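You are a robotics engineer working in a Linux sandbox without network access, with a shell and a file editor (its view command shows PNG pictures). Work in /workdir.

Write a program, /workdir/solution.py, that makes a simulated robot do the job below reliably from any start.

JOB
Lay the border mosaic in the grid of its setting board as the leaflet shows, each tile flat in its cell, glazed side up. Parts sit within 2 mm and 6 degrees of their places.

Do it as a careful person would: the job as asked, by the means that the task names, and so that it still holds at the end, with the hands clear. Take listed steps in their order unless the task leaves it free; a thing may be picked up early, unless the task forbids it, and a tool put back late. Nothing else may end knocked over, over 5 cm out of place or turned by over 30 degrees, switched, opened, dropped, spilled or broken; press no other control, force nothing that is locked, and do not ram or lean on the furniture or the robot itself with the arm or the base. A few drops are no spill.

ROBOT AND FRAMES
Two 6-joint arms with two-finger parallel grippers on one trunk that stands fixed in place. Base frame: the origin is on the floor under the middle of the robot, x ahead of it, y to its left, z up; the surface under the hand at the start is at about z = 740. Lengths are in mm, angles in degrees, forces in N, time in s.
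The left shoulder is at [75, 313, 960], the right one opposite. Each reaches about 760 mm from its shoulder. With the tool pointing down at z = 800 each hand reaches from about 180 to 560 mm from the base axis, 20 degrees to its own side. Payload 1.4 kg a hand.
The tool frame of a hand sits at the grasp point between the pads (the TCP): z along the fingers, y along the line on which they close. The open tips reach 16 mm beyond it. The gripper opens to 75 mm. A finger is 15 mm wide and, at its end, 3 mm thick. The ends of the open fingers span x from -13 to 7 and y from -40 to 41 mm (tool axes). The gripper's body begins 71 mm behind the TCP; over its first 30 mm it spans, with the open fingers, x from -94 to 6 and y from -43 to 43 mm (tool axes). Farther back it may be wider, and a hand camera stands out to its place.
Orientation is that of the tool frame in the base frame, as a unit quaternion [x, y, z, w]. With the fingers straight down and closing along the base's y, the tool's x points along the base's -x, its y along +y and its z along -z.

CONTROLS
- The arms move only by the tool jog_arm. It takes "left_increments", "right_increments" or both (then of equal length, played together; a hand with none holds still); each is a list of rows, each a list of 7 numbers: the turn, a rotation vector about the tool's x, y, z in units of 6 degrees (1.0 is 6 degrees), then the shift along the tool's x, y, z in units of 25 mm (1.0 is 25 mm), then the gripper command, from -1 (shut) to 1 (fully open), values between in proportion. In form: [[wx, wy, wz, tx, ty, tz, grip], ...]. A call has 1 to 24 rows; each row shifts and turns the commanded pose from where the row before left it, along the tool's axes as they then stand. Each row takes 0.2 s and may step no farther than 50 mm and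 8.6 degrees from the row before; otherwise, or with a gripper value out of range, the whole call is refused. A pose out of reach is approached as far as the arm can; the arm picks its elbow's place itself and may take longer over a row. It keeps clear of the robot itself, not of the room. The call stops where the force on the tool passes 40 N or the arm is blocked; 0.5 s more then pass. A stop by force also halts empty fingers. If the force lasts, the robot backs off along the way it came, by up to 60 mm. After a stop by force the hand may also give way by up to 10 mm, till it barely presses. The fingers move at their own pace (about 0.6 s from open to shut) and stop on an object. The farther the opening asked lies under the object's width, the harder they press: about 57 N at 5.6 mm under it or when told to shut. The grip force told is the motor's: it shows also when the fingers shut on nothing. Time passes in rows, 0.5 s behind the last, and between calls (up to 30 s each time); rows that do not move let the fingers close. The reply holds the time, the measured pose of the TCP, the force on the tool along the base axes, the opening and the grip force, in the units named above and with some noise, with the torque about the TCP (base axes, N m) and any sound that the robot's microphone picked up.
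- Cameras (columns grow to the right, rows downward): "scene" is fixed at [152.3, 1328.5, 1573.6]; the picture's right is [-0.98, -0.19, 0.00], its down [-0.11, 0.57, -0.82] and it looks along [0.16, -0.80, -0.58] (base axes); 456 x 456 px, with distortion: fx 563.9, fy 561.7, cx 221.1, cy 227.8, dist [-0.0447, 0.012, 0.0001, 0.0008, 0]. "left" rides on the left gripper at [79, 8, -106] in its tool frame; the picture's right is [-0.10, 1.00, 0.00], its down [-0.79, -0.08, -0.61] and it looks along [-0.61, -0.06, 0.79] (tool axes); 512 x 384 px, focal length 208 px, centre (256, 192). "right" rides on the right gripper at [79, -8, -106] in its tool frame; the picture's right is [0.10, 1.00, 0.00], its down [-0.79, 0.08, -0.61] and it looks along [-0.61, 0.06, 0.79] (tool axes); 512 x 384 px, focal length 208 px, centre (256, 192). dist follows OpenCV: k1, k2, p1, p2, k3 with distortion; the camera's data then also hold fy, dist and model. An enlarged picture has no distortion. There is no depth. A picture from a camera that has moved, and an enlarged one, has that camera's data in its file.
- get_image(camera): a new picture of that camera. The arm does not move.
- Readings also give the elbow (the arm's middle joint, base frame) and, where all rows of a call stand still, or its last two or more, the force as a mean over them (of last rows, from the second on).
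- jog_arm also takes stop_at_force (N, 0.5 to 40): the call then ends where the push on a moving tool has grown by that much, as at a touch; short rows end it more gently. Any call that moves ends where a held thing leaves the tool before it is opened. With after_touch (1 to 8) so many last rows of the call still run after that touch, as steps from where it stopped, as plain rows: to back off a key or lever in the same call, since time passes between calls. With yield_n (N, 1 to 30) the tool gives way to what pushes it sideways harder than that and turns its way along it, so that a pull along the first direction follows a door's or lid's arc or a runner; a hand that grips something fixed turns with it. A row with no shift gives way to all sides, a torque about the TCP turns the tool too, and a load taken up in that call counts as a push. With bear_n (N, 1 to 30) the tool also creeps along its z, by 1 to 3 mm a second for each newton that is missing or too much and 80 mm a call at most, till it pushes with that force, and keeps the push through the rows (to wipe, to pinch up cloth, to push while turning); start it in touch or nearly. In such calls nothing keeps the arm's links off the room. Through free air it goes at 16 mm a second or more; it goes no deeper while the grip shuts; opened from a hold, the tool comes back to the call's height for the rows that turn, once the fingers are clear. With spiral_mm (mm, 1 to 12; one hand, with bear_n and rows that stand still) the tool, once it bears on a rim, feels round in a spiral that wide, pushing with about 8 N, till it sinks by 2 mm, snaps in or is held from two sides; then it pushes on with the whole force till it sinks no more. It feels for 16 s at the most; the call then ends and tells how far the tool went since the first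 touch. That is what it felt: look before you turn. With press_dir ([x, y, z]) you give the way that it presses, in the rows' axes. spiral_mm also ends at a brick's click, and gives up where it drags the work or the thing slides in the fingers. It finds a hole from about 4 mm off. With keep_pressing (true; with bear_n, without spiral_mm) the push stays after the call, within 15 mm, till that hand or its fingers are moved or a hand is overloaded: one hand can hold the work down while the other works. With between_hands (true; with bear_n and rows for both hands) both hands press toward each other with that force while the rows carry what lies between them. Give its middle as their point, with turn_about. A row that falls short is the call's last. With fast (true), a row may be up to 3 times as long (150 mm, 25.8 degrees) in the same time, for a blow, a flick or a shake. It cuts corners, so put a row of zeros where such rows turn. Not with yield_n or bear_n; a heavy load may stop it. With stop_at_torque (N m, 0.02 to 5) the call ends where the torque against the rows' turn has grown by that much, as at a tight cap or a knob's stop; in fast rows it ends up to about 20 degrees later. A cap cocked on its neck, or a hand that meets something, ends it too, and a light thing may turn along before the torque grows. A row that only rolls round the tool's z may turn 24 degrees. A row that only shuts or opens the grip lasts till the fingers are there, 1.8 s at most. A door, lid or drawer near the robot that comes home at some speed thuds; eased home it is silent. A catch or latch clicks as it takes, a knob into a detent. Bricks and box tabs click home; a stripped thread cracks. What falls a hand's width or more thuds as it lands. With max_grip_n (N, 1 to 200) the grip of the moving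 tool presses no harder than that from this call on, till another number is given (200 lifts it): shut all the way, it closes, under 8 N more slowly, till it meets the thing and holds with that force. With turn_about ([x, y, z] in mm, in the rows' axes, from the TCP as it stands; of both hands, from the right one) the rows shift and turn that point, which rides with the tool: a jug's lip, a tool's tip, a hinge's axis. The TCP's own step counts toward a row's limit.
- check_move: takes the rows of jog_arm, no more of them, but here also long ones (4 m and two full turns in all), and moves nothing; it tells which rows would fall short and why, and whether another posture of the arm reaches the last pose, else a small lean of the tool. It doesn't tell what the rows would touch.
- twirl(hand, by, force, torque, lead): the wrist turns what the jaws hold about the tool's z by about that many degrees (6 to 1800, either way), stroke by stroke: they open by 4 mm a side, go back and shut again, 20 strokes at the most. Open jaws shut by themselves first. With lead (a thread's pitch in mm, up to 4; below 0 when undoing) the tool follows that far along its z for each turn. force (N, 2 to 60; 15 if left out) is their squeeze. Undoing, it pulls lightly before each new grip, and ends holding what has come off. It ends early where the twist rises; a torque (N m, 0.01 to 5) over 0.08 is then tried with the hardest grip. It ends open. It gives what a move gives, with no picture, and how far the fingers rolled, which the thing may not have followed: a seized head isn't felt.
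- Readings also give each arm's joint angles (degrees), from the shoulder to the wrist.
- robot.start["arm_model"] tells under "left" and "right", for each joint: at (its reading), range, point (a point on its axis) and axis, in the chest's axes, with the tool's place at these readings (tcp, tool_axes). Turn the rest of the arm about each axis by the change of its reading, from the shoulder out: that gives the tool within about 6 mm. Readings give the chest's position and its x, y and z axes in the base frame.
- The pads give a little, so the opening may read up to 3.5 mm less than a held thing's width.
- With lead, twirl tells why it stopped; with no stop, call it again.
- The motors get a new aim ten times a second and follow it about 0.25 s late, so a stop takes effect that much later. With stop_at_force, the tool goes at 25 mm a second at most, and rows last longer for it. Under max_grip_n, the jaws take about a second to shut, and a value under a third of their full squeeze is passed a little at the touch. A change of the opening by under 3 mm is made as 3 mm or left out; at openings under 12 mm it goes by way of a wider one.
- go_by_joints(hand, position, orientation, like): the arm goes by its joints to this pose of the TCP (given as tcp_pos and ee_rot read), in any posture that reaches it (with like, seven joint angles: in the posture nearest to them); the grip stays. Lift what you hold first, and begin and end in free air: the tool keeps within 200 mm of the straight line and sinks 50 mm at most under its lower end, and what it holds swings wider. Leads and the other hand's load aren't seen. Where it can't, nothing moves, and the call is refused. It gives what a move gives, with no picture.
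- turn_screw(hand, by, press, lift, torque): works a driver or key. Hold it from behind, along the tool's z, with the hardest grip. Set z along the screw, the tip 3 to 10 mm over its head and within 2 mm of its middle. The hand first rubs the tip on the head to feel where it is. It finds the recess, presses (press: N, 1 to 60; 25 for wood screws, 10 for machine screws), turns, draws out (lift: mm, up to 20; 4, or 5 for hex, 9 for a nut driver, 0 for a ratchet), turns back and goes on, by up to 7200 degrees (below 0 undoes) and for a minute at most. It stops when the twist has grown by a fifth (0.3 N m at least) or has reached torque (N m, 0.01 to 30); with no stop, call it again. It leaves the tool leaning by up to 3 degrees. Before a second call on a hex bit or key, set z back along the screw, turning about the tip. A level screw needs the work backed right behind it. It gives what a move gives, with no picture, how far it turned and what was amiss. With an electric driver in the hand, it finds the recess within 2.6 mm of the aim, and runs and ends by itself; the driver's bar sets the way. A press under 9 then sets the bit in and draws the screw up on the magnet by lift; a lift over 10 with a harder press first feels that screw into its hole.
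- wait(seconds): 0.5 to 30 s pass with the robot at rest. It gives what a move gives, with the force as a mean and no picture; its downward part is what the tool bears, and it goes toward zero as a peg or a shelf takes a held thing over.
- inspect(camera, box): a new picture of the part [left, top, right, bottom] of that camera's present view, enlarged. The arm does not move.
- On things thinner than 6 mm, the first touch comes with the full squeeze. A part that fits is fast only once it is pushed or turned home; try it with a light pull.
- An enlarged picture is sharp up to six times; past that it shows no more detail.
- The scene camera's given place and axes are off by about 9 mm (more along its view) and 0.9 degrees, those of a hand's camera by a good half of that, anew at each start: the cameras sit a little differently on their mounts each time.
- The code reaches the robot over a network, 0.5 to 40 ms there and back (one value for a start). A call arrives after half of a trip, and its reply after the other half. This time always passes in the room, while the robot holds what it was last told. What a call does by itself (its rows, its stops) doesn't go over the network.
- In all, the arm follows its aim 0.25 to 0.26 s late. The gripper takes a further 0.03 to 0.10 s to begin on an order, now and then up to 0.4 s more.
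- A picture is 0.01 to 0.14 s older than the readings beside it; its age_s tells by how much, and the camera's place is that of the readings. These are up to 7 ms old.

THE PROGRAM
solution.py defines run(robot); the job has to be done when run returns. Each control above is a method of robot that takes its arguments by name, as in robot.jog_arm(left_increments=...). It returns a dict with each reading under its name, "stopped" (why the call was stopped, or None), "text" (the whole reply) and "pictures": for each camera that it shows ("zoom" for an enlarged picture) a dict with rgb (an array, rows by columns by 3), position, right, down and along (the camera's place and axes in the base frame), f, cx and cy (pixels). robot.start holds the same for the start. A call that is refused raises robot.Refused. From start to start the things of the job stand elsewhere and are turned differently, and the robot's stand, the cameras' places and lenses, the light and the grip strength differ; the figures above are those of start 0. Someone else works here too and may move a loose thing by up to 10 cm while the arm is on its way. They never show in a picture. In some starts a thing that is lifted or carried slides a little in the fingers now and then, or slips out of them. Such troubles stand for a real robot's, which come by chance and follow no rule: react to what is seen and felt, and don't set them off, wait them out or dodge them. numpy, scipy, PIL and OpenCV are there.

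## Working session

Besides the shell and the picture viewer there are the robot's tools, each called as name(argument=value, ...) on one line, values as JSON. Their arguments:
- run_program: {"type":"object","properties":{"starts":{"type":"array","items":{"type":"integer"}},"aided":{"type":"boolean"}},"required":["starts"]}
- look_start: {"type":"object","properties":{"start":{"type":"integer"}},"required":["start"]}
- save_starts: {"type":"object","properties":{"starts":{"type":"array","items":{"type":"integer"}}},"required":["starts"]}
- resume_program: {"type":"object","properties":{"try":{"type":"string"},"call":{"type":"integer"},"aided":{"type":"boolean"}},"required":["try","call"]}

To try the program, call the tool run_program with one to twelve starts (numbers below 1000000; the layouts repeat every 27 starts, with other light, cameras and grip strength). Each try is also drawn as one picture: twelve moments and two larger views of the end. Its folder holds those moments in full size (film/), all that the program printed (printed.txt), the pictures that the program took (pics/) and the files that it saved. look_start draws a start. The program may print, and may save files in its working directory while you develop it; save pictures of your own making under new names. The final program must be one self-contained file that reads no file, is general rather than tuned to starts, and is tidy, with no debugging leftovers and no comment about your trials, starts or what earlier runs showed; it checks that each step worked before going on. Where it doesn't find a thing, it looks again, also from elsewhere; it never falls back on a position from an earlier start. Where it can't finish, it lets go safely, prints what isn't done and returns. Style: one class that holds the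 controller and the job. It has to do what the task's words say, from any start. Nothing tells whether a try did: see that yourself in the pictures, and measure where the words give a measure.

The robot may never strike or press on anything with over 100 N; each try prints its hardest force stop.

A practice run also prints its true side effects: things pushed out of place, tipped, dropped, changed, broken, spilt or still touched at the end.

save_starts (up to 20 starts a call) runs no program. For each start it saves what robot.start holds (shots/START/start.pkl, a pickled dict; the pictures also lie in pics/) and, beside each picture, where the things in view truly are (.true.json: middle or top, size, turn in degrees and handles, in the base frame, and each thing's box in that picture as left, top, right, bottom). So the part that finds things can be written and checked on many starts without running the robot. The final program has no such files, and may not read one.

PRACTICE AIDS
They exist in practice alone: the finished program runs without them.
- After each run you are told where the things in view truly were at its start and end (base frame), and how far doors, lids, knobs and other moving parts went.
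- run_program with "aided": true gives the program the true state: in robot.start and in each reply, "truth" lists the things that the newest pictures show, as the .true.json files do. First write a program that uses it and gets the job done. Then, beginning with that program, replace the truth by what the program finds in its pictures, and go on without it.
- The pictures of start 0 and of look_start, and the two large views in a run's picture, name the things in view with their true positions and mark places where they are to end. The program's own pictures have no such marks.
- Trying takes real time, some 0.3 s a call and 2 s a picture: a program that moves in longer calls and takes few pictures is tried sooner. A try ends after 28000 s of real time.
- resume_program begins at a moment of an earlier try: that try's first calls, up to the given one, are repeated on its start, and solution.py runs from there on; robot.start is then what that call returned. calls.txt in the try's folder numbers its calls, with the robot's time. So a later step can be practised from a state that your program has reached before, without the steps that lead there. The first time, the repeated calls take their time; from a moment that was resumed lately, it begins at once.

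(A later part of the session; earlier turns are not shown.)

```bash
cd /workdir && sed -n 330,720p src/d_ctrl.py
```

```text
    def floor(self, points, margin, but=None):
        """The height of what lies under points or within margin of that."""
        floor = self.table_z + self.relief[self.map_cells(points)]
        things = [(rectangle(*BOARD), self.board, 0), (rectangle(*GRID), self.board, RIB_HEIGHT)]
        for outline, frame, height in things + [(kind.outline, at, kind.height) for kind, at in self.known_tiles(but)]:
            if norm(frame[:2, 3] - points[0, :2]) < 150 + abs(outline).max():
                over = outside(outline, frame, points) < margin
                floor[over] = np.maximum(floor[over], frame[2, 3] + height)
        return floor

    def clearance(self, points, margin, but=None):
        """The least height of points over the floor; it is far below zero where they are in the trunk."""
        if ((points > TRUNK_FROM) & (points < TRUNK_TO)).all(1).any():
            return -100
        return (points[:, 2] - self.floor(points, margin, but)).min()

    def look_from(self, arm, point, yaw, distance):
        """Takes the open hand to a distance from a point, facing about this way; tells whether it could."""
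        for lean, facing in product((0, 10, -15, 20, -30, 30, -40, 40, 50), (yaw, heading(point - arm.base))):
            goal = hand_pose(point, facing, lean) @ shift(-12, 0, -distance)
            sight = np.linspace(point + [0, 0, 30], apply(goal, arm.mount[:3, 3]), 12)
            if self.clearance(sight, 0) > -20 and self.can_look_from(arm, goal):
                self.turn_to(arm)
                arm.opening = FULL_OPENING
                self.travel(arm, goal, 50)
                return True
        return False

    # -------------------------------------------------------------------------------- strays

    def match_near(self, view, masks, kind, near, reach, but=None):
        """The flat pose near a point in which a tile best explains what the known things don't."""
        on_board = self.board_pixels(view, 3)
        expected = masks["table"] | on_board & (masks["board"] | masks["rib"])
        for other, place in self.known_tiles(but):
            expected |= cover(view, other, place, 2) & masks[other.colour]
        expected |= on_board & ~self.board_pixels(view, -3, 0) & masks["black"]
        evidence = np.where(masks[kind.colour], ~expected, np.where(expected, -1, 0.5)) * (view.blocked == 0)
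        return match_tile(view, evidence, masks[kind.colour] & ~expected, kind, near, reach)

    def resting(self, kind, place):
        """The pose in which a tile comes to rest on what lies under this place."""
        points = np.concatenate([round_about(kind.outline, 24) * share for share in (0.85, 0.5, 0.2)])
        floor = self.floor(apply(place, at_height(points, 0)), 0)
        z, *slopes = linprog([1, 0, 0], -np.c_[np.ones(len(points)), points], -floor, bounds=(None, None)).x
        pitch, roll = np.degrees(np.arctan(slopes))
        return level(place, z) @ turn("y", -pitch) @ turn("x", roll)

    def match_stray(self, view, masks, kind, near, reach):
        """Like match_near, for a tile that may lie on other things, and so nearer to the camera."""
        for limit in (reach, 8, 8):
            match = self.match_near(view, masks, kind, near, limit)
            ray = apply(match.pose, [0, 0, kind.height]) - view.eye[:3, 3]
            near = match.pose[:3, 3] + ray * (self.resting(kind, match.pose)[2, 3] - near[2]) / ray[2]
        match.score -= self.relief[self.map_cells(near[None])][0] > 30
        return match

    def identify(self, view, kind, near):
        """Which way up a tile lies near a point, and its exact pose."""
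        masks, fits = self.surfaces(view), []
        for shape in kind.shapes:
            match = self.match_stray(view, masks, shape, near, 18)
            flips = (0,) if shape.stripe is None else (0, 180)
            for flip, prior in product(flips, (match.pose, self.resting(shape, match.pose))):
                prior = prior @ turn("z", flip)
                fit = fit_tile([view], shape, prior, errors_in_view(view, prior, 1.5, 3, 3), self.known_tiles())
                tile = Record(kind=shape, pose=fit.pose, range=0)
                afloat = abs(fit.pose[2, 3] - self.resting(shape, fit.pose)[2, 3])
                tile.merit = (fit.score + 0.5 * match.score + 0.8 * min(match.colour, 0.45)
                              + stripe_merit(view, masks, shape, fit.pose)
                              - max(afloat - 6, 0) / 20 - max(0.6 - share_in_view(view, tile), 0))
                fits.append(tile)
                log("      hypo", shape.name, flip, float(match.score), float(match.colour), float(fit.score), float(afloat), float(tile.merit), to_vector(inv(level(prior, self.table_z)) @ fit.pose))  # debug
        return max(fits, key=lambda tile: tile.merit)

    def search(self, kind, point):
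        """Finds a tile that has fallen or tumbled round a point; if it is nearly in a cell, it stays there."""
        ruled_out = []
        for x, y in ((0, 0), (75, 75), (-75, -75), (75, -75), (-75, 75)):
            spot = np.array([point[0] + x, point[1] + y, self.table_z])
            near_board = outside(rectangle(*BOARD), self.board, spot) < 120
            arm = self.layer if near_board or norm(spot - self.layer.base) < 540 else self.nearest_hand(spot)
            if not self.look_from(arm, spot, heading(spot - arm.base), 140):
                continue
            view = self.snap(arm)
            for match in ruled_out:
                view.blocked |= cover(view, match.kind, match.pose, 2)
            masks = self.surfaces(view)
            match = max((self.match_stray(view, masks, shape, spot + [0, 0, rise], 120) for shape, rise
                         in product(kind.shapes, (0, 29) if near_board else (0,))), key=lambda match: match.score)
            note("search", view=view, kind=kind, spot=spot, shape=match.kind, pose=match.pose, **STATE(self))  # debug
            log("SEARCH", kind.name, spot, match.kind.name, to_vector(match.pose)[[0, 1, 2, 5]], float(match.score))  # debug
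            top = apply(match.pose, [0, 0, match.kind.height])
            if match.score < 0.45 or not self.look_from(arm, top, heading(top - arm.base) + 0.4 * x, 35):
                continue
            view = self.snap(arm, apply(match.pose, prism(inset(match.kind.outline, -22), 0, 10)))
            tile = self.identify(view, kind, match.pose[:3, 3])
            note("identify", view=view, kind=kind, near=match.pose[:3, 3], shape=tile.kind, pose=tile.pose, **STATE(self))  # debug
            log("FOUND", tile.kind.name, tile.pose[:3, 3], heading(tile.pose[:, 0]), float(slope(tile.pose)), float(tile.merit))  # debug
            if tile.merit > 1.05:
                return self.take_in(tile, view.eye[:3, 3])
            if match.score < 0.75:
                ruled_out.append(match)
        raise Trouble(f"a {kind.name} has gone missing")

    def take_in(self, tile, eye):
        """Files a stray that was seen from the point eye: at a cell, or as a loose tile."""
        place = inv(self.board) @ tile.pose
        for cell in self.cells:
            if cell.kind is tile.kind and cell.tile is None:
                if overhang(cell.kind, inv(nearest_turn(cell.kind, cell.pose, place)) @ place) < 6:
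                    cell.tile = place
                    return
        if slope(tile.pose) < 4:
            tile.pose = level(tile.pose, tile.pose[2, 3])
        lowest = apply(tile.pose, tile.kind.foot)[:, 2].min()
        if lowest < self.table_z + 8:
            ray = tile.pose[:3, 3] - eye
            tile.pose = shift(*ray * (self.table_z - lowest) / ray[2]) @ tile.pose
        self.tiles.append(tile)

    # -------------------------------------------------------------------------------- planning

    def nearest_hand(self, point):
        return min(self.hands, key=lambda arm: norm(point - arm.base))

    def clear_of_trunk(self, arm, tool):
        """Whether the arm can come to a pose without meeting the robot's body; near it, the robot is asked."""
        x, y, _ = apply(tool, arm.wrist)
        if x > 300 or abs(y) > 580:
            return True
        key = (arm.side, *tool.round(2).ravel())
        if key not in self.checked and (x > 185 or abs(y) > 460 or tool[2, 3] > 850):
            deeper = shift(-3, 0, -3) @ tool
            reply = self.robot.check_move(**rows_for(arm, steps_through(arm, self.route(arm, deeper), 150, 30)[:24]))
            self.checked[key] = "body" not in reply["text"]
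        return self.checked.get(key, False)

    def reaches(self, arm, tool):
        """Whether the arm's joints let it work in this pose and come to it from above."""
        return joint_room(arm, tool) > 5 and joint_room(arm, shift(z=self.carry_z - tip_of(tool)[2]) @ tool) > 2

    def can_look_from(self, arm, tool):
        return (joint_room(arm, tool) > 4 and self.clearance(apply(tool, gripper_points(FULL_OPENING)), 5) > 5
                and self.clear_of_trunk(arm, tool))

    def posture_at(self, arm, tip, yaws):
        """The most upright pose, facing one of these ways, in which the hand can have its fingertips at a point."""
        options = (hand_pose(tip, yaw, lean) for lean, yaw in product((0, 15, -15, 30, -30, -40), yaws))
        return next((tool for tool in options if self.can_look_from(arm, tool)), None)

    def opening_for(self, place, grasp, tile):
        """How far the fingers have room to open round a tile, if at all; a stray's place is known more closely."""
        tool = place @ grasp.pose
        if self.clearance(apply(tool, grasp.opened), 4, tile) > 2:
            return grasp.opening
        return grasp.width + 7 if not tile.range and self.clearance(apply(tool, grasp.loosened), 1.5, tile) > 0 else 0

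    def can_pick(self, arm, place, grasp, tile):
        tool = place @ grasp.pose
        return self.reaches(arm, tool) and self.opening_for(place, grasp, tile) and self.clear_of_trunk(arm, tool)

    def ways_to_lay(self, kind):
        """For each grasp, the free cells in which the fingers have room to let go of the tile."""
        ways = []
        for grasp, cell, angle in product(GRASPS[kind.name], self.cells, kind.turns):
            x, y = (self.board @ cell.pose)[:2, 3]
            awkward = x < 200 or norm([x, y] - self.layer.base[:2]) > 480
            if cell.kind is kind and cell.tile is None and (abs(grasp.lean) <= 20 or awkward):
                target = cell.pose @ turn("z", angle)
                tool = self.board @ target @ grasp.pose
                if self.reaches(self.layer, tool) and self.clearance(apply(tool, grasp.loosened), 1.5) > -6:
                    ways.append(Record(grasp=grasp, cell=cell, target=target, tool=tool))
        return ways

    def best_way(self, place, tile, ways):
        """The best of these ways for a tile that lies at this place."""
        if tile.kind is tile.kind.upright and norm(place[:2, 3] - self.layer.base[:2]) < 620:
            for _, group in groupby(ways, key=lambda way: id(way.grasp)):
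                group = list(group)
                if self.can_pick(self.layer, place, group[0].grasp, tile):
                    for way in group:
                        if self.clear_of_trunk(self.layer, way.tool):
                            return way
        return None

    def room(self, points, but):
        """How far points on the table are from its edges, from the board and from all loose tiles but one."""
        bare = cv2.morphologyEx(self.bare.astype(np.uint8), cv2.MORPH_CLOSE, np.ones((3, 3)))
        gap = np.minimum(cv2.distanceTransform(bare, cv2.DIST_L2, 5)[self.map_cells(points)] * MAP_STEP - 8,
                         outside(rectangle(*BOARD), self.board, points) - 8)
        for other in self.tiles:
            if other is not but:
                gap = np.minimum(gap, outside(other.kind.outline, other.pose, points))
        return gap

    def free_places(self, tile, arms, gap=15):
        """Poses on the bare table with a gap round this tile; those that these arms reach easily come first."""
        steps = np.arange(0, MAP_SIZE * MAP_STEP, 10)
        spots = apply(self.map, at_height(np.array(list(product(steps, steps))), 0))
        distances = np.array([norm(spots[:, :2] - arm.base[:2], axis=1) for arm in arms])
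        effort = norm(spots - tile.pose[:3, 3], axis=1) / 4 + np.maximum(abs(distances - 340) - 80, 0).sum(0)
        good = (self.room(spots, tile) > 15 + gap) & (abs(distances - 420) < 200).all(0)
        good &= (spots[:, 0] > 260) | (abs(spots[:, 1]) > 540)
        spots, places = spots[good][np.argsort(effort[good])], []
        while len(spots) and len(places) < 500:
            options = (shift(*spots[0]) @ turn("z", heading(tile.pose[:, 0]) + angle)
                       for angle in sorted(range(-150, 181, 30), key=abs))
            places += [place for place in options if self.room(apply(place, tile.kind.rim), tile).min() > gap]
            spots = spots[norm(spots - spots[0], axis=1) > 18]
        return places

    def plan_ferry(self, tile, ways):
        """An arm, a grasp and a place to put a tile down at, from where it can be laid or at least taken over."""
        def serves(place, choice):
            if choice:
                return self.best_way(place, tile, choice)
            return any(self.can_pick(self.layer, place, grasp, tile) for grasp in grasps)

        grasps = GRASPS[tile.kind.name]
        picks = [(arm, grasp) for grasp, arm in product(grasps, self.hands)
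                 if self.can_pick(arm, tile.pose, grasp, tile)]
        plain = [way for way in ways if way.grasp.cost < ways[0].grasp.cost + 1]
        wishes = [(15, plain), (15, ways), (8, ways)] + [(8, None)] * (not serves(tile.pose, None))
        for (gap, choice), arm in product(wishes, sorted(self.hands, key=lambda arm: arm is not self.layer)):
            holds = [grasp for hand, grasp in picks if hand is arm]
            for place in self.free_places(tile, [arm, self.layer], gap) if holds else ():
                grasp = next((grasp for grasp in holds if self.can_pick(arm, place, grasp, tile)), None)
                if grasp and all(serves(place @ turn("z", error), choice) for error in (-8, 8)):
                    return arm, grasp, place
        return None

    def plan_roll(self, tile):
        """An arm, a grasp and a pose in which to put down a tile that isn't upright, so that it tips over."""
        grasps = sorted(GRASPS[tile.kind.name], key=lambda grasp: grasp.cost - 3 * grasp.height)
        places = [place for place in self.free_places(tile, [self.nearest_hand(tile.pose[:3, 3])])
                  if self.room(apply(place @ shift(y=-tile.kind.height), tile.kind.rim), tile).min() > 15]
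        for grasp, arm, angle in product(grasps, self.hands, tile.kind.turns):
            tipped = tile.kind.tipped @ turn("z", angle)
            lowest = apply(tipped @ grasp.pose, grasp.loosened)[:, 2].min()
            if lowest > -3 and self.can_pick(arm, tile.pose, grasp, tile):
                for place in places:
                    tool = place @ tipped @ grasp.pose
                    if (self.reaches(arm, tool) and self.clearance(apply(tool, grasp.loosened), 8, tile) > -3
                            and self.clear_of_trunk(arm, tool)):
                        return arm, grasp, place @ tipped
        return None

    def plan_drag(self, tile):
        """An arm, a pose with its fingertips on a tile, and a stroke that draws it into reach and into the clear."""
        point = apply(tile.pose, [0, 0, tile.kind.height])
        arm = self.nearest_hand(point)

        def cost(stroke):
            path = apply(tile.pose, tile.kind.rim) + np.linspace(0.2, 1, 9)[:, None, None] * stroke
            gaps = self.room(path.reshape(-1, 3), tile).reshape(9, -1).min(1)
            rolling = abs(stroke @ tile.pose[:3, 1]) if tile.kind is PENCIL else 0
            return (max(abs(norm((point + stroke - arm.base)[:2]) - 370) - 90, 0) + 0.2 * (norm(stroke) + rolling)
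                    + 2 * np.maximum(3 - gaps, 0).sum() + 2 * max(20 - gaps[-1], 0))

        strokes = sorted((apply(turn("z", angle), [length, 0, 0]) for angle, length
                          in product(range(0, 360, 15), (40, 75, 110, 150))), key=cost)
        points = gripper_points(0)
        for stroke, lean, roll in product(strokes[:20], (0, 20, -20, 35, -35, 45, -45, 50, 55, 60), (90, -90)):
            tool = hand_pose(point, heading(point - arm.base), lean) @ turn("z", roll)
            path = [shift(*share * stroke) @ tool for share in np.linspace(0, 1, 5)]
            if all(self.reaches(arm, step) and self.clearance(apply(step, points), 3, tile) > 2
                   for step in path) and all(self.clear_of_trunk(arm, step) for step in path[::2]):
                return arm, tool, stroke
        raise Trouble(f"a {tile.kind.name} is out of reach")

    # -------------------------------------------------------------------------------- handling

    def approach(self, arm, tile, hover):
        """Brings the tool to a pose that is given in a loose tile's frame, and finds the tile's exact place."""
        self.turn_to(arm)
        for _ in range(4):
            self.travel(arm, tile.pose @ hover)
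            if not tile.range:
                return
            view = self.close_up(arm, tile.kind, tile.pose, 18)
            match = self.match_near(view, self.surfaces(view), tile.kind, tile.pose[:3, 3], 18, tile)
            log("   match", match.pose[:2, 3] - tile.pose[:2, 3], float(match.score), float(match.colour))  # debug
            note("match", view=view, kind=tile.kind, pose=match.pose)  # debug
            if match.score < 0.5:
                break
            tile.pose = nearest_turn(match.kind, match.pose, tile.pose)
            if norm(tip_of(tile.pose @ hover)[:2] - tip_of(true_tool(arm))[:2]) < 7:
                return
        self.lose(tile)
        raise Trouble(f"the {tile.kind.name} isn't where it was")

    def locate(self, arm, tile):
        """Measures a loose tile's pose from close by."""
        view, flat = self.close_up(arm, tile.kind, tile.pose, 6), slope(tile.pose) < 1
        spread = errors_in_view(view, tile.pose, 1.2 if tile.range else 2, 2.5, 0.3 if flat else 2)
        fit = fit_tile([view], tile.kind, tile.pose, spread)
        note("locate", view=view, kind=tile.kind, prior=tile.pose, fit=fit.pose, table=self.table_z)  # debug
        log("   locate", to_vector(inv(tile.pose) @ fit.pose), fit.score)  # debug
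        if fit.score < 0.25:
            self.lose(tile)
            raise Trouble(f"the {tile.kind.name} doesn't lie as it should")
        tile.pose = level(fit.pose, fit.pose[2, 3]) if flat else fit.pose

    def pick(self, arm, tile, grasp):
        """Takes a loose tile by its sides."""
        above = shift(z=tile.kind.height + 9 - grasp.height) @ grasp.pose
        self.failed_picks.append(tile.pose[:3, 3])
        arm.opening = opening = self.opening_for(tile.pose, grasp, tile)
        self.approach(arm, tile, above)
        self.locate(arm, tile)
        goal = tile.pose @ grasp.pose
        if joint_room(arm, goal) < 2:
            tile.pose, tile.range = shift(z=max(self.table_z - tile.pose[2, 3], 0)) @ tile.pose, 0
            self.failed_picks.pop()
            raise Trouble(f"the {tile.kind.name} needs another grasp")
        if opening < grasp.opening:
            self.settle(arm, tile.pose @ shift(z=-5) @ above, 0.8)
        else:
            self.move(arm, tile.pose @ above, stride=8)
        self.move(arm, goal, stride=8)
        if tile.kind.stripe is not None and tip_of(goal)[2] < self.table_z + 17:
            self.touch_down(arm)
            felt = apply(true_tool(arm), finger_corners(opening, 1)[0])[:, 2].min() - tile.pose[2, 3]
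            log("   felt", float(felt))  # debug
            goal = shift(z=np.clip(felt + 0.5, -6, 6)) @ goal
            self.move(arm, shift(z=3) @ goal, stride=8)
        self.settle(arm, goal, 0.8)
        if norm(tip_of(goal) - tip_of(true_tool(arm))) < 2.5:
            self.set_opening(arm, 0, max_grip_n=GRIP_FORCE)
        log("   gripped", arm.width, "of", float(grasp.width), to_vector(inv(goal) @ true_tool(arm)))  # debug
        if not -2.2 < arm.width - grasp.width < 0.4:
            self.lose(tile)
            self.let_go(arm, opening)
            raise Trouble(f"the {tile.kind.name} wasn't gripped by its sides")
        self.failed_picks.pop()
        self.forget(tile)
        held = shift(*apply(inv(true_tool(arm)), goal[:3, 3]) * [1, 0, 1]) @ inv(grasp.pose)
        arm.load = Record(kind=tile.kind, grasp=grasp, origin=tile.pose, gripped=held, pose=held)

    def let_go(self, arm, opening, back=0):
        arm.load = None
        self.set_opening(arm, opening)
        tool = true_tool(arm)
        drawn = shift(*-back * tool[:2, 2]) @ tool
        self.move(arm, *[drawn] * (back > 0), shift(z=20) @ drawn, stride=10)

    def bear_down(self, arm, steps):
        self.jog(arm, steps, bear_n=RUB_FORCE, press_dir=(-true_tool(arm)[2, :3]).tolist(), keep_pressing=True)

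    def touch_down(self, arm):
        """Lowers the tool till it rests on something."""
        for _ in range(4):
            before = arm.read[2, 3]
            self.bear_down(arm, [np.eye(4)] * 8)
            log("   touch", tip_of(true_tool(arm)), SPY.last[arm.side + "_contact_force"])  # debug
            if before - arm.read[2, 3] < 0.5:
                return

    def put_down(self, arm, place):
        """Sets the held tile down; one that is tilted falls flat as the fingers draw back from under it."""
        load, tilted = arm.load, bool(slope(place) > 1)
        self.travel(arm, shift(z=14) @ place @ load.grasp.pose)
        self.move(arm, shift(z=5) @ place @ load.grasp.pose, stride=5)
        self.touch_down(arm)
        tile = Record(kind=load.kind, pose=place, range=np.inf)
        if tilted or load.kind is not load.kind.upright or place[2, 3] > self.table_z + 10:
            self.lose(tile)
        else:
            self.tiles.append(tile)
        self.let_go(arm, min(load.grasp.width + (6 if tilted else 10), FULL_OPENING), 30 * tilted)

    def rub(self, arm, stroke, stride):
        """Sets the shut fingertips down on what lies just under them and draws it along."""
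        self.touch_down(arm)
        goal = tip_of(true_tool(arm)) + stroke
        for _ in range(5):
            left = (goal - tip_of(true_tool(arm))) * [1, 1, 0]
            if left @ unit(stroke) < 0.5 * stride:
                break
            steps = steps_through(arm, [shift(*left + 2 * unit(left)) @ true_tool(arm)], stride, 8)
            self.bear_down(arm, [np.eye(4)] * 2 + steps)
            log("   rub to", tip_of(true_tool(arm)), SPY.last[arm.side + "_contact_force"])  # debug
        self.move(arm, shift(z=20) @ true_tool(arm), stride=10)

    def drag(self, tile):
        """Draws a tile that can't be gripped over the table."""
        self.failed_picks.append(tile.pose[:3, 3])
        arm, tool, stroke = self.plan_drag(tile)
        log("DRAG", arm.side, 180 - slope(tool), stroke)  # debug
        touch = inv(tile.pose) @ tool
```

```bash
cd /workdir && sed -n 720,1040p src/d_ctrl.py; cat dev/sim.py; cat dev/ed.py
```

```text
        touch = inv(tile.pose) @ tool
        arm.opening = 40
        self.approach(arm, tile, shift(z=30) @ touch)
        self.set_opening(arm, 0)
        self.move(arm, shift(z=6) @ tile.pose @ touch, stride=10)
        tile.pose = shift(*stroke) @ tile.pose
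        if tile.range:
            tile.range = np.inf
        else:
            self.lose(tile)
        self.rub(arm, stroke, 6)

    # -------------------------------------------------------------------------------- laying

    def neighbours(self, cell):
        return [(other.kind, other.tile) for other in self.cells if other.tile is not None and other is not cell]

    def register(self, cell, tile):
        """Where the board is as the hand's camera sees it round a cell; tile is its tile's pose in the room."""
        def visible(points, directions, tiles):
            clear = sample(view.blocked, project(view, apply(seen, points))) == 0
            for (kind, place), side in product(tiles + [(cell.kind, inv(self.board) @ tile)], (-0.8, 0.8)):
                clear &= ~hidden_by(kind, place, inv(seen)[:3, 3], points + side * np.cross(directions, [0, 0, 1]))
            return clear

        arm, laid = self.layer, self.neighbours(cell)
        round_fingers = level(true_tool(arm), self.board[2, 3]) @ shift(25)
        view = self.snap(arm, apply(round_fingers, at_height(rectangle(130, 130), 0)))
        seen = inv(view.eye) @ self.board
        rings = [apply(place, kind.rings[3]) for kind, place in laid if kind.colour != "black"]
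        rims = np.array(short_pieces([edge for ring in rings for edge in zip(ring, np.roll(ring, -1, 0))])[:2])
        rims = rims[:, visible(*rims, [(kind, place) for kind, place in laid if kind is PENCIL])]
        ribs = visible(RIB_POINTS + [0, 0, 1], RIB_DIRECTIONS, laid)
        fits = []
        for x, y in product((0, -4, 4), repeat=2):
            fits.append(fit_board(view, seen @ shift(x, y), [2, 2, 1.5, 0.35, 0.35, 0.5], (4, 3, 2, 1, 1), ribs,
                                  cell.pose[:3, 3], rims))
            if fits[-1] and fits[-1].share > 0.6:
                break
        fit = max(filter(None, fits), key=lambda fit: fit.matched, default=None)
        note("register", view=view, kind=cell.kind, tile=tile, board=self.board, ribs=fit and fit.pose, cell=cell.pose, visible=ribs, laid=[(k.name, t) for k, t in laid])  # debug
        if not fit or fit.matched < 15 or fit.share < 0.25:
            raise Trouble("the ribs of the grid weren't seen")
        log("   ribs", fit.matched, float(fit.share), len(fits), to_vector(inv(seen @ cell.pose) @ fit.pose @ cell.pose))  # debug
        return view.eye @ fit.pose

    def measure_load(self, arm):
        """Finds how the tile sits in the fingers; the pads leave it free to slide and to pitch."""
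        def fit_within(slide):
            spread = likely_errors(load.gripped, np.eye(4), [slide, 0.4, slide, 1.0, 2 * slide, 0.8])
            return fit_tile([view], load.kind, load.gripped, spread)

        load = arm.load
        view = self.close_up(arm, load.kind, true_tool(arm) @ load.pose, 6)
        view.eye = true_mount(arm)
        fit = fit_within(0.8)
        for slide in (2, 5):
            wider = fit_within(slide) if fit.score < 0.55 else fit
            if wider.score > fit.score + 0.06:
                fit, load.gripped = wider, wider.pose
        note("load", view=view, kind=load.kind, prior=load.pose, spread=None, fit=fit.pose, score=fit.score)  # debug
        log("   load", to_vector(fit.pose @ inv(load.pose) @ shift(*load.pose[:3, 3]))[:3] - load.pose[:3, 3], to_vector(fit.pose @ inv(load.pose))[3:], fit.score, load.gripped is fit.pose)  # debug
        if fit.score < 0.35:
            raise Trouble(f"the {load.kind.name} sits askew in the fingers")
        load.pose = fit.pose

    def misalignment(self, way, board, height=None):
        """How far the held tile is beside its cell, and how far under the height from which it is let go."""
        arm, kind = self.layer, way.cell.kind
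        tile = inv(board @ way.target) @ true_tool(arm) @ arm.load.pose
        centred = self.board @ way.target @ shift(z=tile[2, 3]) @ inv(level(tile, tile[2, 3])) @ tile
        fingers = self.clearance(apply(centred @ inv(arm.load.pose), way.grasp.loosened), 1.2, way.cell)
        lowest = apply(tile, kind.rings[0])[:, 2].min()
        rise = max(RIB_HEIGHT + 1.3 - lowest, 1.3 - fingers) if height is None else height - lowest
        return Record(tile=tile, aside=overhang(kind, tile), rise=rise)

    def line_up(self, way, board, tolerance, tries, height=None):
        """Nudges the held tile until it is level over its cell, and as low as ribs and neighbours allow."""
        arm = self.layer
        for attempt in range(tries):
            off = self.misalignment(way, board, height)
            if off.aside < tolerance and -1.5 < off.rise < 0.6 and slope(off.tile) * way.cell.kind.radius < 60:
                break
            tool, gain = true_tool(arm), 1.0 if abs(off.rise) > 2 else 0.65
            goal = board @ way.target @ shift(z=off.tile[2, 3] + off.rise) @ inv(arm.load.pose)
            self.move(arm, tool @ from_vector(gain * to_vector(inv(tool) @ goal)), stride=5)
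        log("      line up", attempt, to_vector(off.tile), float(off.aside), float(off.rise))  # debug

    def lay(self, tile, way):
        """Takes a tile to its cell and lets it go just over the ribs."""
        arm, cell = self.layer, way.cell
        self.pick(arm, tile, way.grasp)
        self.travel(arm, self.board @ way.target @ shift(z=20) @ inv(arm.load.pose))
        self.measure_load(arm)
        board = self.register(cell, true_tool(arm) @ arm.load.pose)
        self.line_up(way, board, 0.9, 3, 16)
        for attempt in range(12):
            self.line_up(way, board, 0.4, 6)
            board = self.register(cell, true_tool(arm) @ arm.load.pose)
            if self.ready(way, board, attempt) or attempt % 3 == 2:
                self.measure_load(arm)
                if self.ready(way, board, attempt):
                    break
        else:
            raise Trouble(f"the {cell.kind.name} couldn't be lined up with its cell")
        log("   RELEASE", attempt, to_vector(self.misalignment(way, board).tile))  # debug
        cell.tile = way.target
        self.let_go(arm, way.grasp.width + 6)

    def ready(self, way, board, attempt):
        off = self.misalignment(way, board)
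        return off.aside < 0.6 + 0.05 * attempt and -2 < off.rise < 1

    def view_cell(self, cell):
        """Enlarged pictures of a cell from two sides, with the camera's poses put right by the ribs."""
        arm, views = self.layer, []
        point = apply(self.board @ cell.pose, [0, 0, 28])
        yaw = heading(-true_tool(arm)[:, 0])
        for turns in ((0, 45, -45, 90, -90, 180), (90, -90, 70, -70, 110, -110, 50, -50, 30, -30)):
            goal = self.posture_at(arm, point, yaw + np.array(turns))
            if goal is not None:
                arm.opening, yaw = FULL_OPENING, heading(-goal[:, 0])
                self.travel(arm, goal)
                cell.board = self.register(cell, self.board @ cell.tile)
                view = self.close_up(arm, cell.kind, cell.board @ cell.tile, 9)
                view.eye = self.board @ inv(cell.board) @ view.eye
                view.masks = self.surfaces(view)
                views.append(view)
        if not views:
            raise Trouble(f"the cell of a {cell.kind.name} can't be seen")
        return views

    def fit_at_cell(self, views, cell, shape, prior, spread):
        """Fits a tile near a cell, in the board's frame; its merit is less where it can't be or has another colour."""
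        fit = fit_tile(views, shape, self.board @ prior, np.diag(spread), self.known_tiles(cell),
                       self.board[2, 3] + RIB_HEIGHT)
        foot = apply(fit.pose, at_height(round_about(inset(shape.outline, 3), 4), 0))
        buried = (self.floor(foot, 0, cell) - foot[:, 2]).max() - RIB_HEIGHT
        colour = max(colour_share(view, view.masks, shape, fit.pose) for view in views)
        merit = (fit.score + max(stripe_merit(view, view.masks, shape, fit.pose) for view in views)
                 - max(buried - 2.5, 0) / 10 - max(0.25 - colour, 0))
        return Record(kind=shape, pose=inv(self.board) @ fit.pose, merit=merit)

    def examine(self, cell):
        """Measures how the tile at a cell lies, and whether it is down in its cell."""
        def best_of(guesses):
            return max((self.fit_at_cell(views, cell, *guess) for guess in guesses), key=lambda fit: fit.merit)

        kind, views = cell.kind, self.view_cell(cell)
        target = nearest_turn(kind, cell.pose, cell.tile)
        tight, loose, wide = [0.4, 0.4, 0.6, 0.6, 0.6, 0.8], [1.2, 1.2, 1.5, 3, 3, 2], [2.5, 2.5, 2, 4, 4, 4]
        fit = best_of([(kind, target, tight), (kind, target @ shift(z=1.5), loose), (kind, cell.tile, wide)]
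                      + [(kind, target @ perch, loose) for perch in perches(kind)]
                      + [(kind.shapes[1], target @ turn("z", angle), loose) for angle in (0, 180) if kind is PENCIL])
        if fit.merit < 0.42:
            fit = best_of([(fit.kind, fit.pose, wide)] + [(kind, cell.tile @ shift(x, y, z), wide) for x, y, z
                                                          in product((-10, -5, 0, 5, 10), (-10, -5, 0, 5, 10), (3, 9))])
        note("examine", views=views, kind=kind, prior=cell.tile, fit=fit.pose, shape=fit.kind, cell=cell.pose, laid=[(k.name, t) for k, t in self.neighbours(cell)], board=self.board, colour=self.layer.table_colour)  # debug
        log("LAID", fit.kind.name, to_vector(inv(target) @ fit.pose), apply(fit.pose, fit.kind.foot)[:, 2], float(fit.merit))  # debug
        if fit.merit < 0.36:
            cell.tile = None
            self.lost.append((kind, apply(self.board, cell.pose[:3, 3])))
            raise Trouble(f"the {kind.name} isn't at its cell")
        if fit.kind is not kind:
            cell.tile = None
            self.tiles.append(Record(kind=fit.kind, pose=cell.board @ fit.pose, range=0))
            raise Trouble(f"the {kind.name} has fallen on its side")
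        off = inv(target) @ fit.pose
        cell.seated = apply(off, kind.foot)[:, 2].max() < 1.6 and overhang(kind, off) < 1.6
        cell.tile = target @ shift(*0.8 * np.clip(off[:2, 3], -0.5, 0.5), -SETTLING) if cell.seated else fit.pose

    def seat(self, cell):
        """Rubs a tile that has come to rest on a rib towards its cell."""
        arm, foot = self.layer, cell.kind.foot
        errors = (apply(nearest_turn(cell.kind, cell.pose, cell.tile), foot) - apply(cell.tile, foot)) * [1, 1, 0]
        weights = norm(errors, axis=1) ** 4
        spot, stroke = 0.6 * weights @ foot / weights.sum(), weights @ errors / weights.sum()
        point = apply(cell.board @ cell.tile, spot + [0, 0, cell.kind.height])
        yaws = heading(-true_tool(arm)[:, 0]) + np.array([0, 45, -45, 90, -90, 180])
        goal = self.posture_at(arm, point + [0, 0, 20], yaws)
        if goal is None:
            raise Trouble(f"the {cell.kind.name} can't be reached at its cell")
        arm.opening = 0
        self.travel(arm, shift(z=-16) @ goal)
        log("   SEAT", spot, stroke)  # debug
        self.rub(arm, cell.board[:3, :3] @ (stroke + unit(stroke)), 1.0)

    # -------------------------------------------------------------------------------- the whole

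    def loose(self, kind):
        return [tile for tile in self.tiles if tile.kind.upright is kind]

    def failures(self, tile):
        return sum(norm(tile.pose[:3, 3] - place) < 20 for place in self.failed_picks)

    def choose_tile(self, kind, ways):
        """The loose tile of this kind that is easiest to lay, as a fresh look shows it; strays come first."""
        def effort(tile):
            way = self.best_way(tile.pose, tile, ways)
            distance = norm(tile.pose[:3, 3] - self.nearest_hand(tile.pose[:3, 3]).base)
            return (way.grasp.cost if way else 30) + distance / 200 + 10 * self.failures(tile) - 60 * (not tile.range)

        if not self.loose(kind):
            self.survey(lambda: self.loose(kind))
        if not self.loose(kind):
            self.lost += [(kind, apply(self.board, [x, 0, 0])) for x in (-80, 80)]
            raise Trouble(f"no {kind.name} was found")
        tile = min(self.loose(kind), key=effort)
        way, point = self.best_way(tile.pose, tile, ways), tile.pose[:3, 3]
        arm = self.layer if way else self.nearest_hand(point)
        yaw = heading(-(tile.pose @ way.grasp.pose)[:, 0] if way else point - arm.base)
        if not tile.range or not self.look_from(arm, point, yaw, 120):
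            return tile
        self.observe(self.snap(arm))
        near = [other for other in self.loose(kind) if norm(other.pose[:3, 3] - point) < 130]
        if not near:
            self.lose(tile)
            raise Trouble(f"the {kind.name} isn't where it was")
        return min(near, key=lambda other: norm(other.pose[:3, 3] - point))

    def fetch(self, kind):
        """Lays a tile of this kind, or else brings one nearer to where it can be laid from."""
        ways = self.ways_to_lay(kind)
        if not ways:
            raise Trouble(f"no free cell for a {kind.name} can be reached")
        tile = self.choose_tile(kind, ways)
        if self.failures(tile) % 3 == 2:
            return self.drag(tile)
        way = self.best_way(tile.pose, tile, ways)
        log("TILE", tile.kind.name, to_vector(tile.pose)[[0, 1, 2, 5]], way and (way.grasp.height, way.grasp.lean, round(way.grasp.width)))  # debug
        if way:
            return self.lay(tile, way)
        plan = self.plan_ferry(tile, ways) if tile.kind is kind else self.plan_roll(tile)
        if not plan:
            return self.drag(tile)
        arm, grasp, place = plan
        log("FERRY", arm.side, grasp.lean, grasp.height, grasp.width, to_vector(place))  # debug
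        self.pick(arm, tile, grasp)
        self.put_down(arm, place)

    def finish_cell(self, cell):
        """Sees whether a tile is down in its cell; if not, it is rubbed in or, failing that, laid anew."""
        self.turn_to(self.layer)
        self.examine(cell)
        if cell.seated:
            return
        cell.rubs += 1
        if cell.rubs % 4:
            return self.seat(cell)
        self.tiles.append(Record(kind=cell.kind, pose=cell.board @ cell.tile, range=0))
        cell.tile = None

    def advance(self, kind):
        """Does the next thing that brings the cells of this kind nearer to being done."""
        self.checked = {}
        self.put_back()
        unseated = [cell for cell in self.cells if cell.tile is not None and not cell.seated]
        if self.lost:
            self.search(*self.lost.pop())
        elif unseated:
            self.finish_cell(unseated[0])
        else:
            self.fetch(kind)

    def put_back(self):
        for arm in self.arms:
            if arm.load:
                self.put_down(arm, arm.load.origin)

    def prepare(self):
        self.find_board()
        away = heading(self.board[:, 1] * np.sign(self.board[:2, 1] @ (self.board[:2, 3] - self.layer.base[:2])))
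        self.map = shift(*self.board[:2, 3], self.table_z) @ turn("z", away) @ shift(*[-MAP_SIZE * MAP_STEP / 2] * 2)
        self.learn_arm(self.layer, 8)
        if not self.hands:
            raise Trouble(f"the {self.layer.side} hand's camera couldn't be calibrated")
        self.learn_arm(next(arm for arm in self.arms if arm is not self.layer), 4)
        log("calibrated", self.arms[0].errors, self.arms[1].errors, to_vector(self.board))  # debug
        self.survey(lambda: all(len(self.loose(kind)) >= len(places) for kind, places in STEPS))
        log("survey", [len(self.loose(kind)) for kind in KINDS])  # debug
        note("map", bare=self.bare.copy(), relief=self.relief.copy(), map=self.map, board=self.board, tiles=[(t.kind.name, t.pose) for t in self.tiles], errors=[a.errors for a in self.arms])  # debug

    def lay_all(self):
        """Works through the leaflet's steps in their order."""
        for kind in KINDS:
            cells = [cell for cell in self.cells if cell.kind is kind]
            rounds = 20 + 8 * len(cells)
            while not all(cell.seated for cell in cells):
                if not rounds:
                    raise Trouble(f"not every {kind.name} could be laid")
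                rounds -= 1
                with suppress(Trouble, self.robot.Refused):
                    self.advance(kind)

    def look_over(self):
        """Looks at both halves of the mosaic; a cell that doesn't show its tile's colour is in doubt again."""
        for x in (-70, 70):
            point = apply(self.board, [x, 0, 10])
            if self.look_from(self.layer, point, heading(point - self.layer.base), 80):
                view = self.snap(self.layer)
                masks = self.surfaces(view)
                for cell in self.cells:
                    if cell.pose[0, 3] * x > 0 and colour_share(view, masks, cell.kind, self.board @ cell.tile) < 0.25:
                        log("DOUBT", cell.kind.name, colour_share(view, masks, cell.kind, self.board @ cell.tile))  # debug
                        cell.seated = False

    def run(self):
        try:
            self.prepare()
            self.lay_all()
            self.look_over()
            self.lay_all()
            print("The mosaic is laid: every tile was seen to be down in its cell.")
        except (Trouble, self.robot.Refused) as trouble:
            missing = [cell.kind.name for cell in self.cells if not cell.seated]
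            print(f"Not done, as {trouble}. Still to be laid: {', '.join(missing)}.")
        for arm in self.arms * 2:
            with suppress(Trouble, self.robot.Refused):
                self.put_back()
                self.park(arm)

exec(open('/workdir/dev/t30.py').read().split("if __name__")[0])
import copy
RUNS={0:'012_start0',1:'016_start1',2:'016_start2',3:'016_start3',4:'015_start4',5:'016_start5',6:'017_start6',7:'017_start7',8:'017_start8',9:'011_start9',10:'022_start10',11:'017_start11',12:'023_start12',13:'017_start13'}
def trunk(arm,tool):
    x,y,z=apply(tool,arm.wrist);return x>252 or abs(y)>520 or tool[2,3]>850
def simulate(name,seed,verbose=False):
    R=Run(name);m=from_map(R);m.clear_of_trunk=trunk;rng=np.random.default_rng(seed);ev=[]
    if seed:
        m.board=shift(*rng.normal(0,6,2))@m.board@turn('z',rng.normal(0,1.5))
        small=[t for t in m.tiles if t.kind is not PENCIL];ks=[t.kind for t in small];rng.shuffle(ks)
        for t,k in zip(small,ks): t.kind=k
        for t in m.tiles:
            for _ in range(30):
                p=shift(*rng.normal(0,25,2))@t.pose@turn('z',rng.uniform(0,360))
                if m.room(apply(p,t.kind.rim),t).min()>8: t.pose=p;break
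    start=[(t.kind,t.pose.copy(),(255,255,255)) for t in m.tiles];held=[None]
    noise=lambda s,a:shift(*rng.normal(0,s,2))@turn('z',rng.normal(0,a))
    m.look_from=lambda *a:False;m.survey=lambda e:None
    def pick(arm,tile,g): m.forget(tile);held[0]=tile;ev.append(f'{arm.side[0]}{g.lean}')
    def put_down(arm,place): m.tiles.append(Record(kind=held[0].kind,pose=level(place,m.table_z)@noise(2,1.5),range=np.inf));ev.append('F')
    def lay(tile,way): m.forget(tile);way.cell.tile=way.target;way.cell.seated=True;ev.append(f'L{way.grasp.lean}/{way.grasp.height:.0f}');ev.append('|')
    def drag(tile):
        m.failed_picks.append(tile.pose[:3,3]);arm,tool,stroke=m.plan_drag(tile);tile.pose=shift(*stroke*rng.uniform(.9,1.15))@tile.pose@noise(2,3);ev.append(f'D{arm.side[0]}{180-slope(tool):.0f}')
    m.pick,m.put_down,m.lay,m.drag=pick,put_down,lay,drag
    bad=[];t0=time.process_time()
    for kind in KINDS:
        cells=[c for c in m.cells if c.kind is kind];n=0
        while m.loose(kind) and any(c.tile is None for c in cells):
            n+=1
            if n>5*len(cells)+4: bad.append((kind.name,[t.pose[:2,3].round() for t in m.loose(kind)]));break
            try: m.checked={};m.fetch(kind)
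            except Trouble as e: ev.append('!'+str(e))
    print(name,seed,'BAD' if bad else 'ok',bad or '','F',ev.count('F'),'D',sum(e[0]=='D' for e in ev),'lean>0',sum(e[0]=='L' and not e.startswith('L0') for e in ev),'lean>20',sum(e[0]=='L' and abs(int(e[1:].split('/')[0]))>20 for e in ev),'cpu',round(time.process_time()-t0),flush=True)
    if verbose: print(' '.join(ev));grid([draw(m,start)],1)
    return m
if __name__=='__main__':
    ns=[int(a) for a in sys.argv[1].split(',')] if sys.argv[1]!='all' else list(RUNS)
    for seed in eval(sys.argv[2]):
        for n in ns: simulate(RUNS[n],seed,len(sys.argv)>3)
import re
class F:
    def __init__(s,p): s.p=p;s.s=open(p).read()
    def __enter__(s): return s
    def __exit__(s,t,*a):
        if t is None: open(s.p,'w').write(s.s)
    def swap(s,name,new):
        m=re.search(r'^    def %s\(.*?(?=^    def |^    @property|^    # ---|\Z)'%name,s.s,re.S|re.M);assert m,name
        s.s=s.s[:m.start()]+(new.strip('\n')+'\n\n' if new.strip() else '')+s.s[m.end():]
    def func(s,name,new):
        m=re.search(r'^def %s\(.*?(?=^def |^[A-Z#]|\Z)'%name,s.s,re.S|re.M);assert m,name
        s.s=s.s[:m.start()]+(new.strip('\n')+'\n\n\n' if new.strip() else '')+s.s[m.end():]
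    def rep(s,a,b):
        assert s.s.count(a)==1,(a,s.s.count(a));s.s=s.s.replace(a,b)
```

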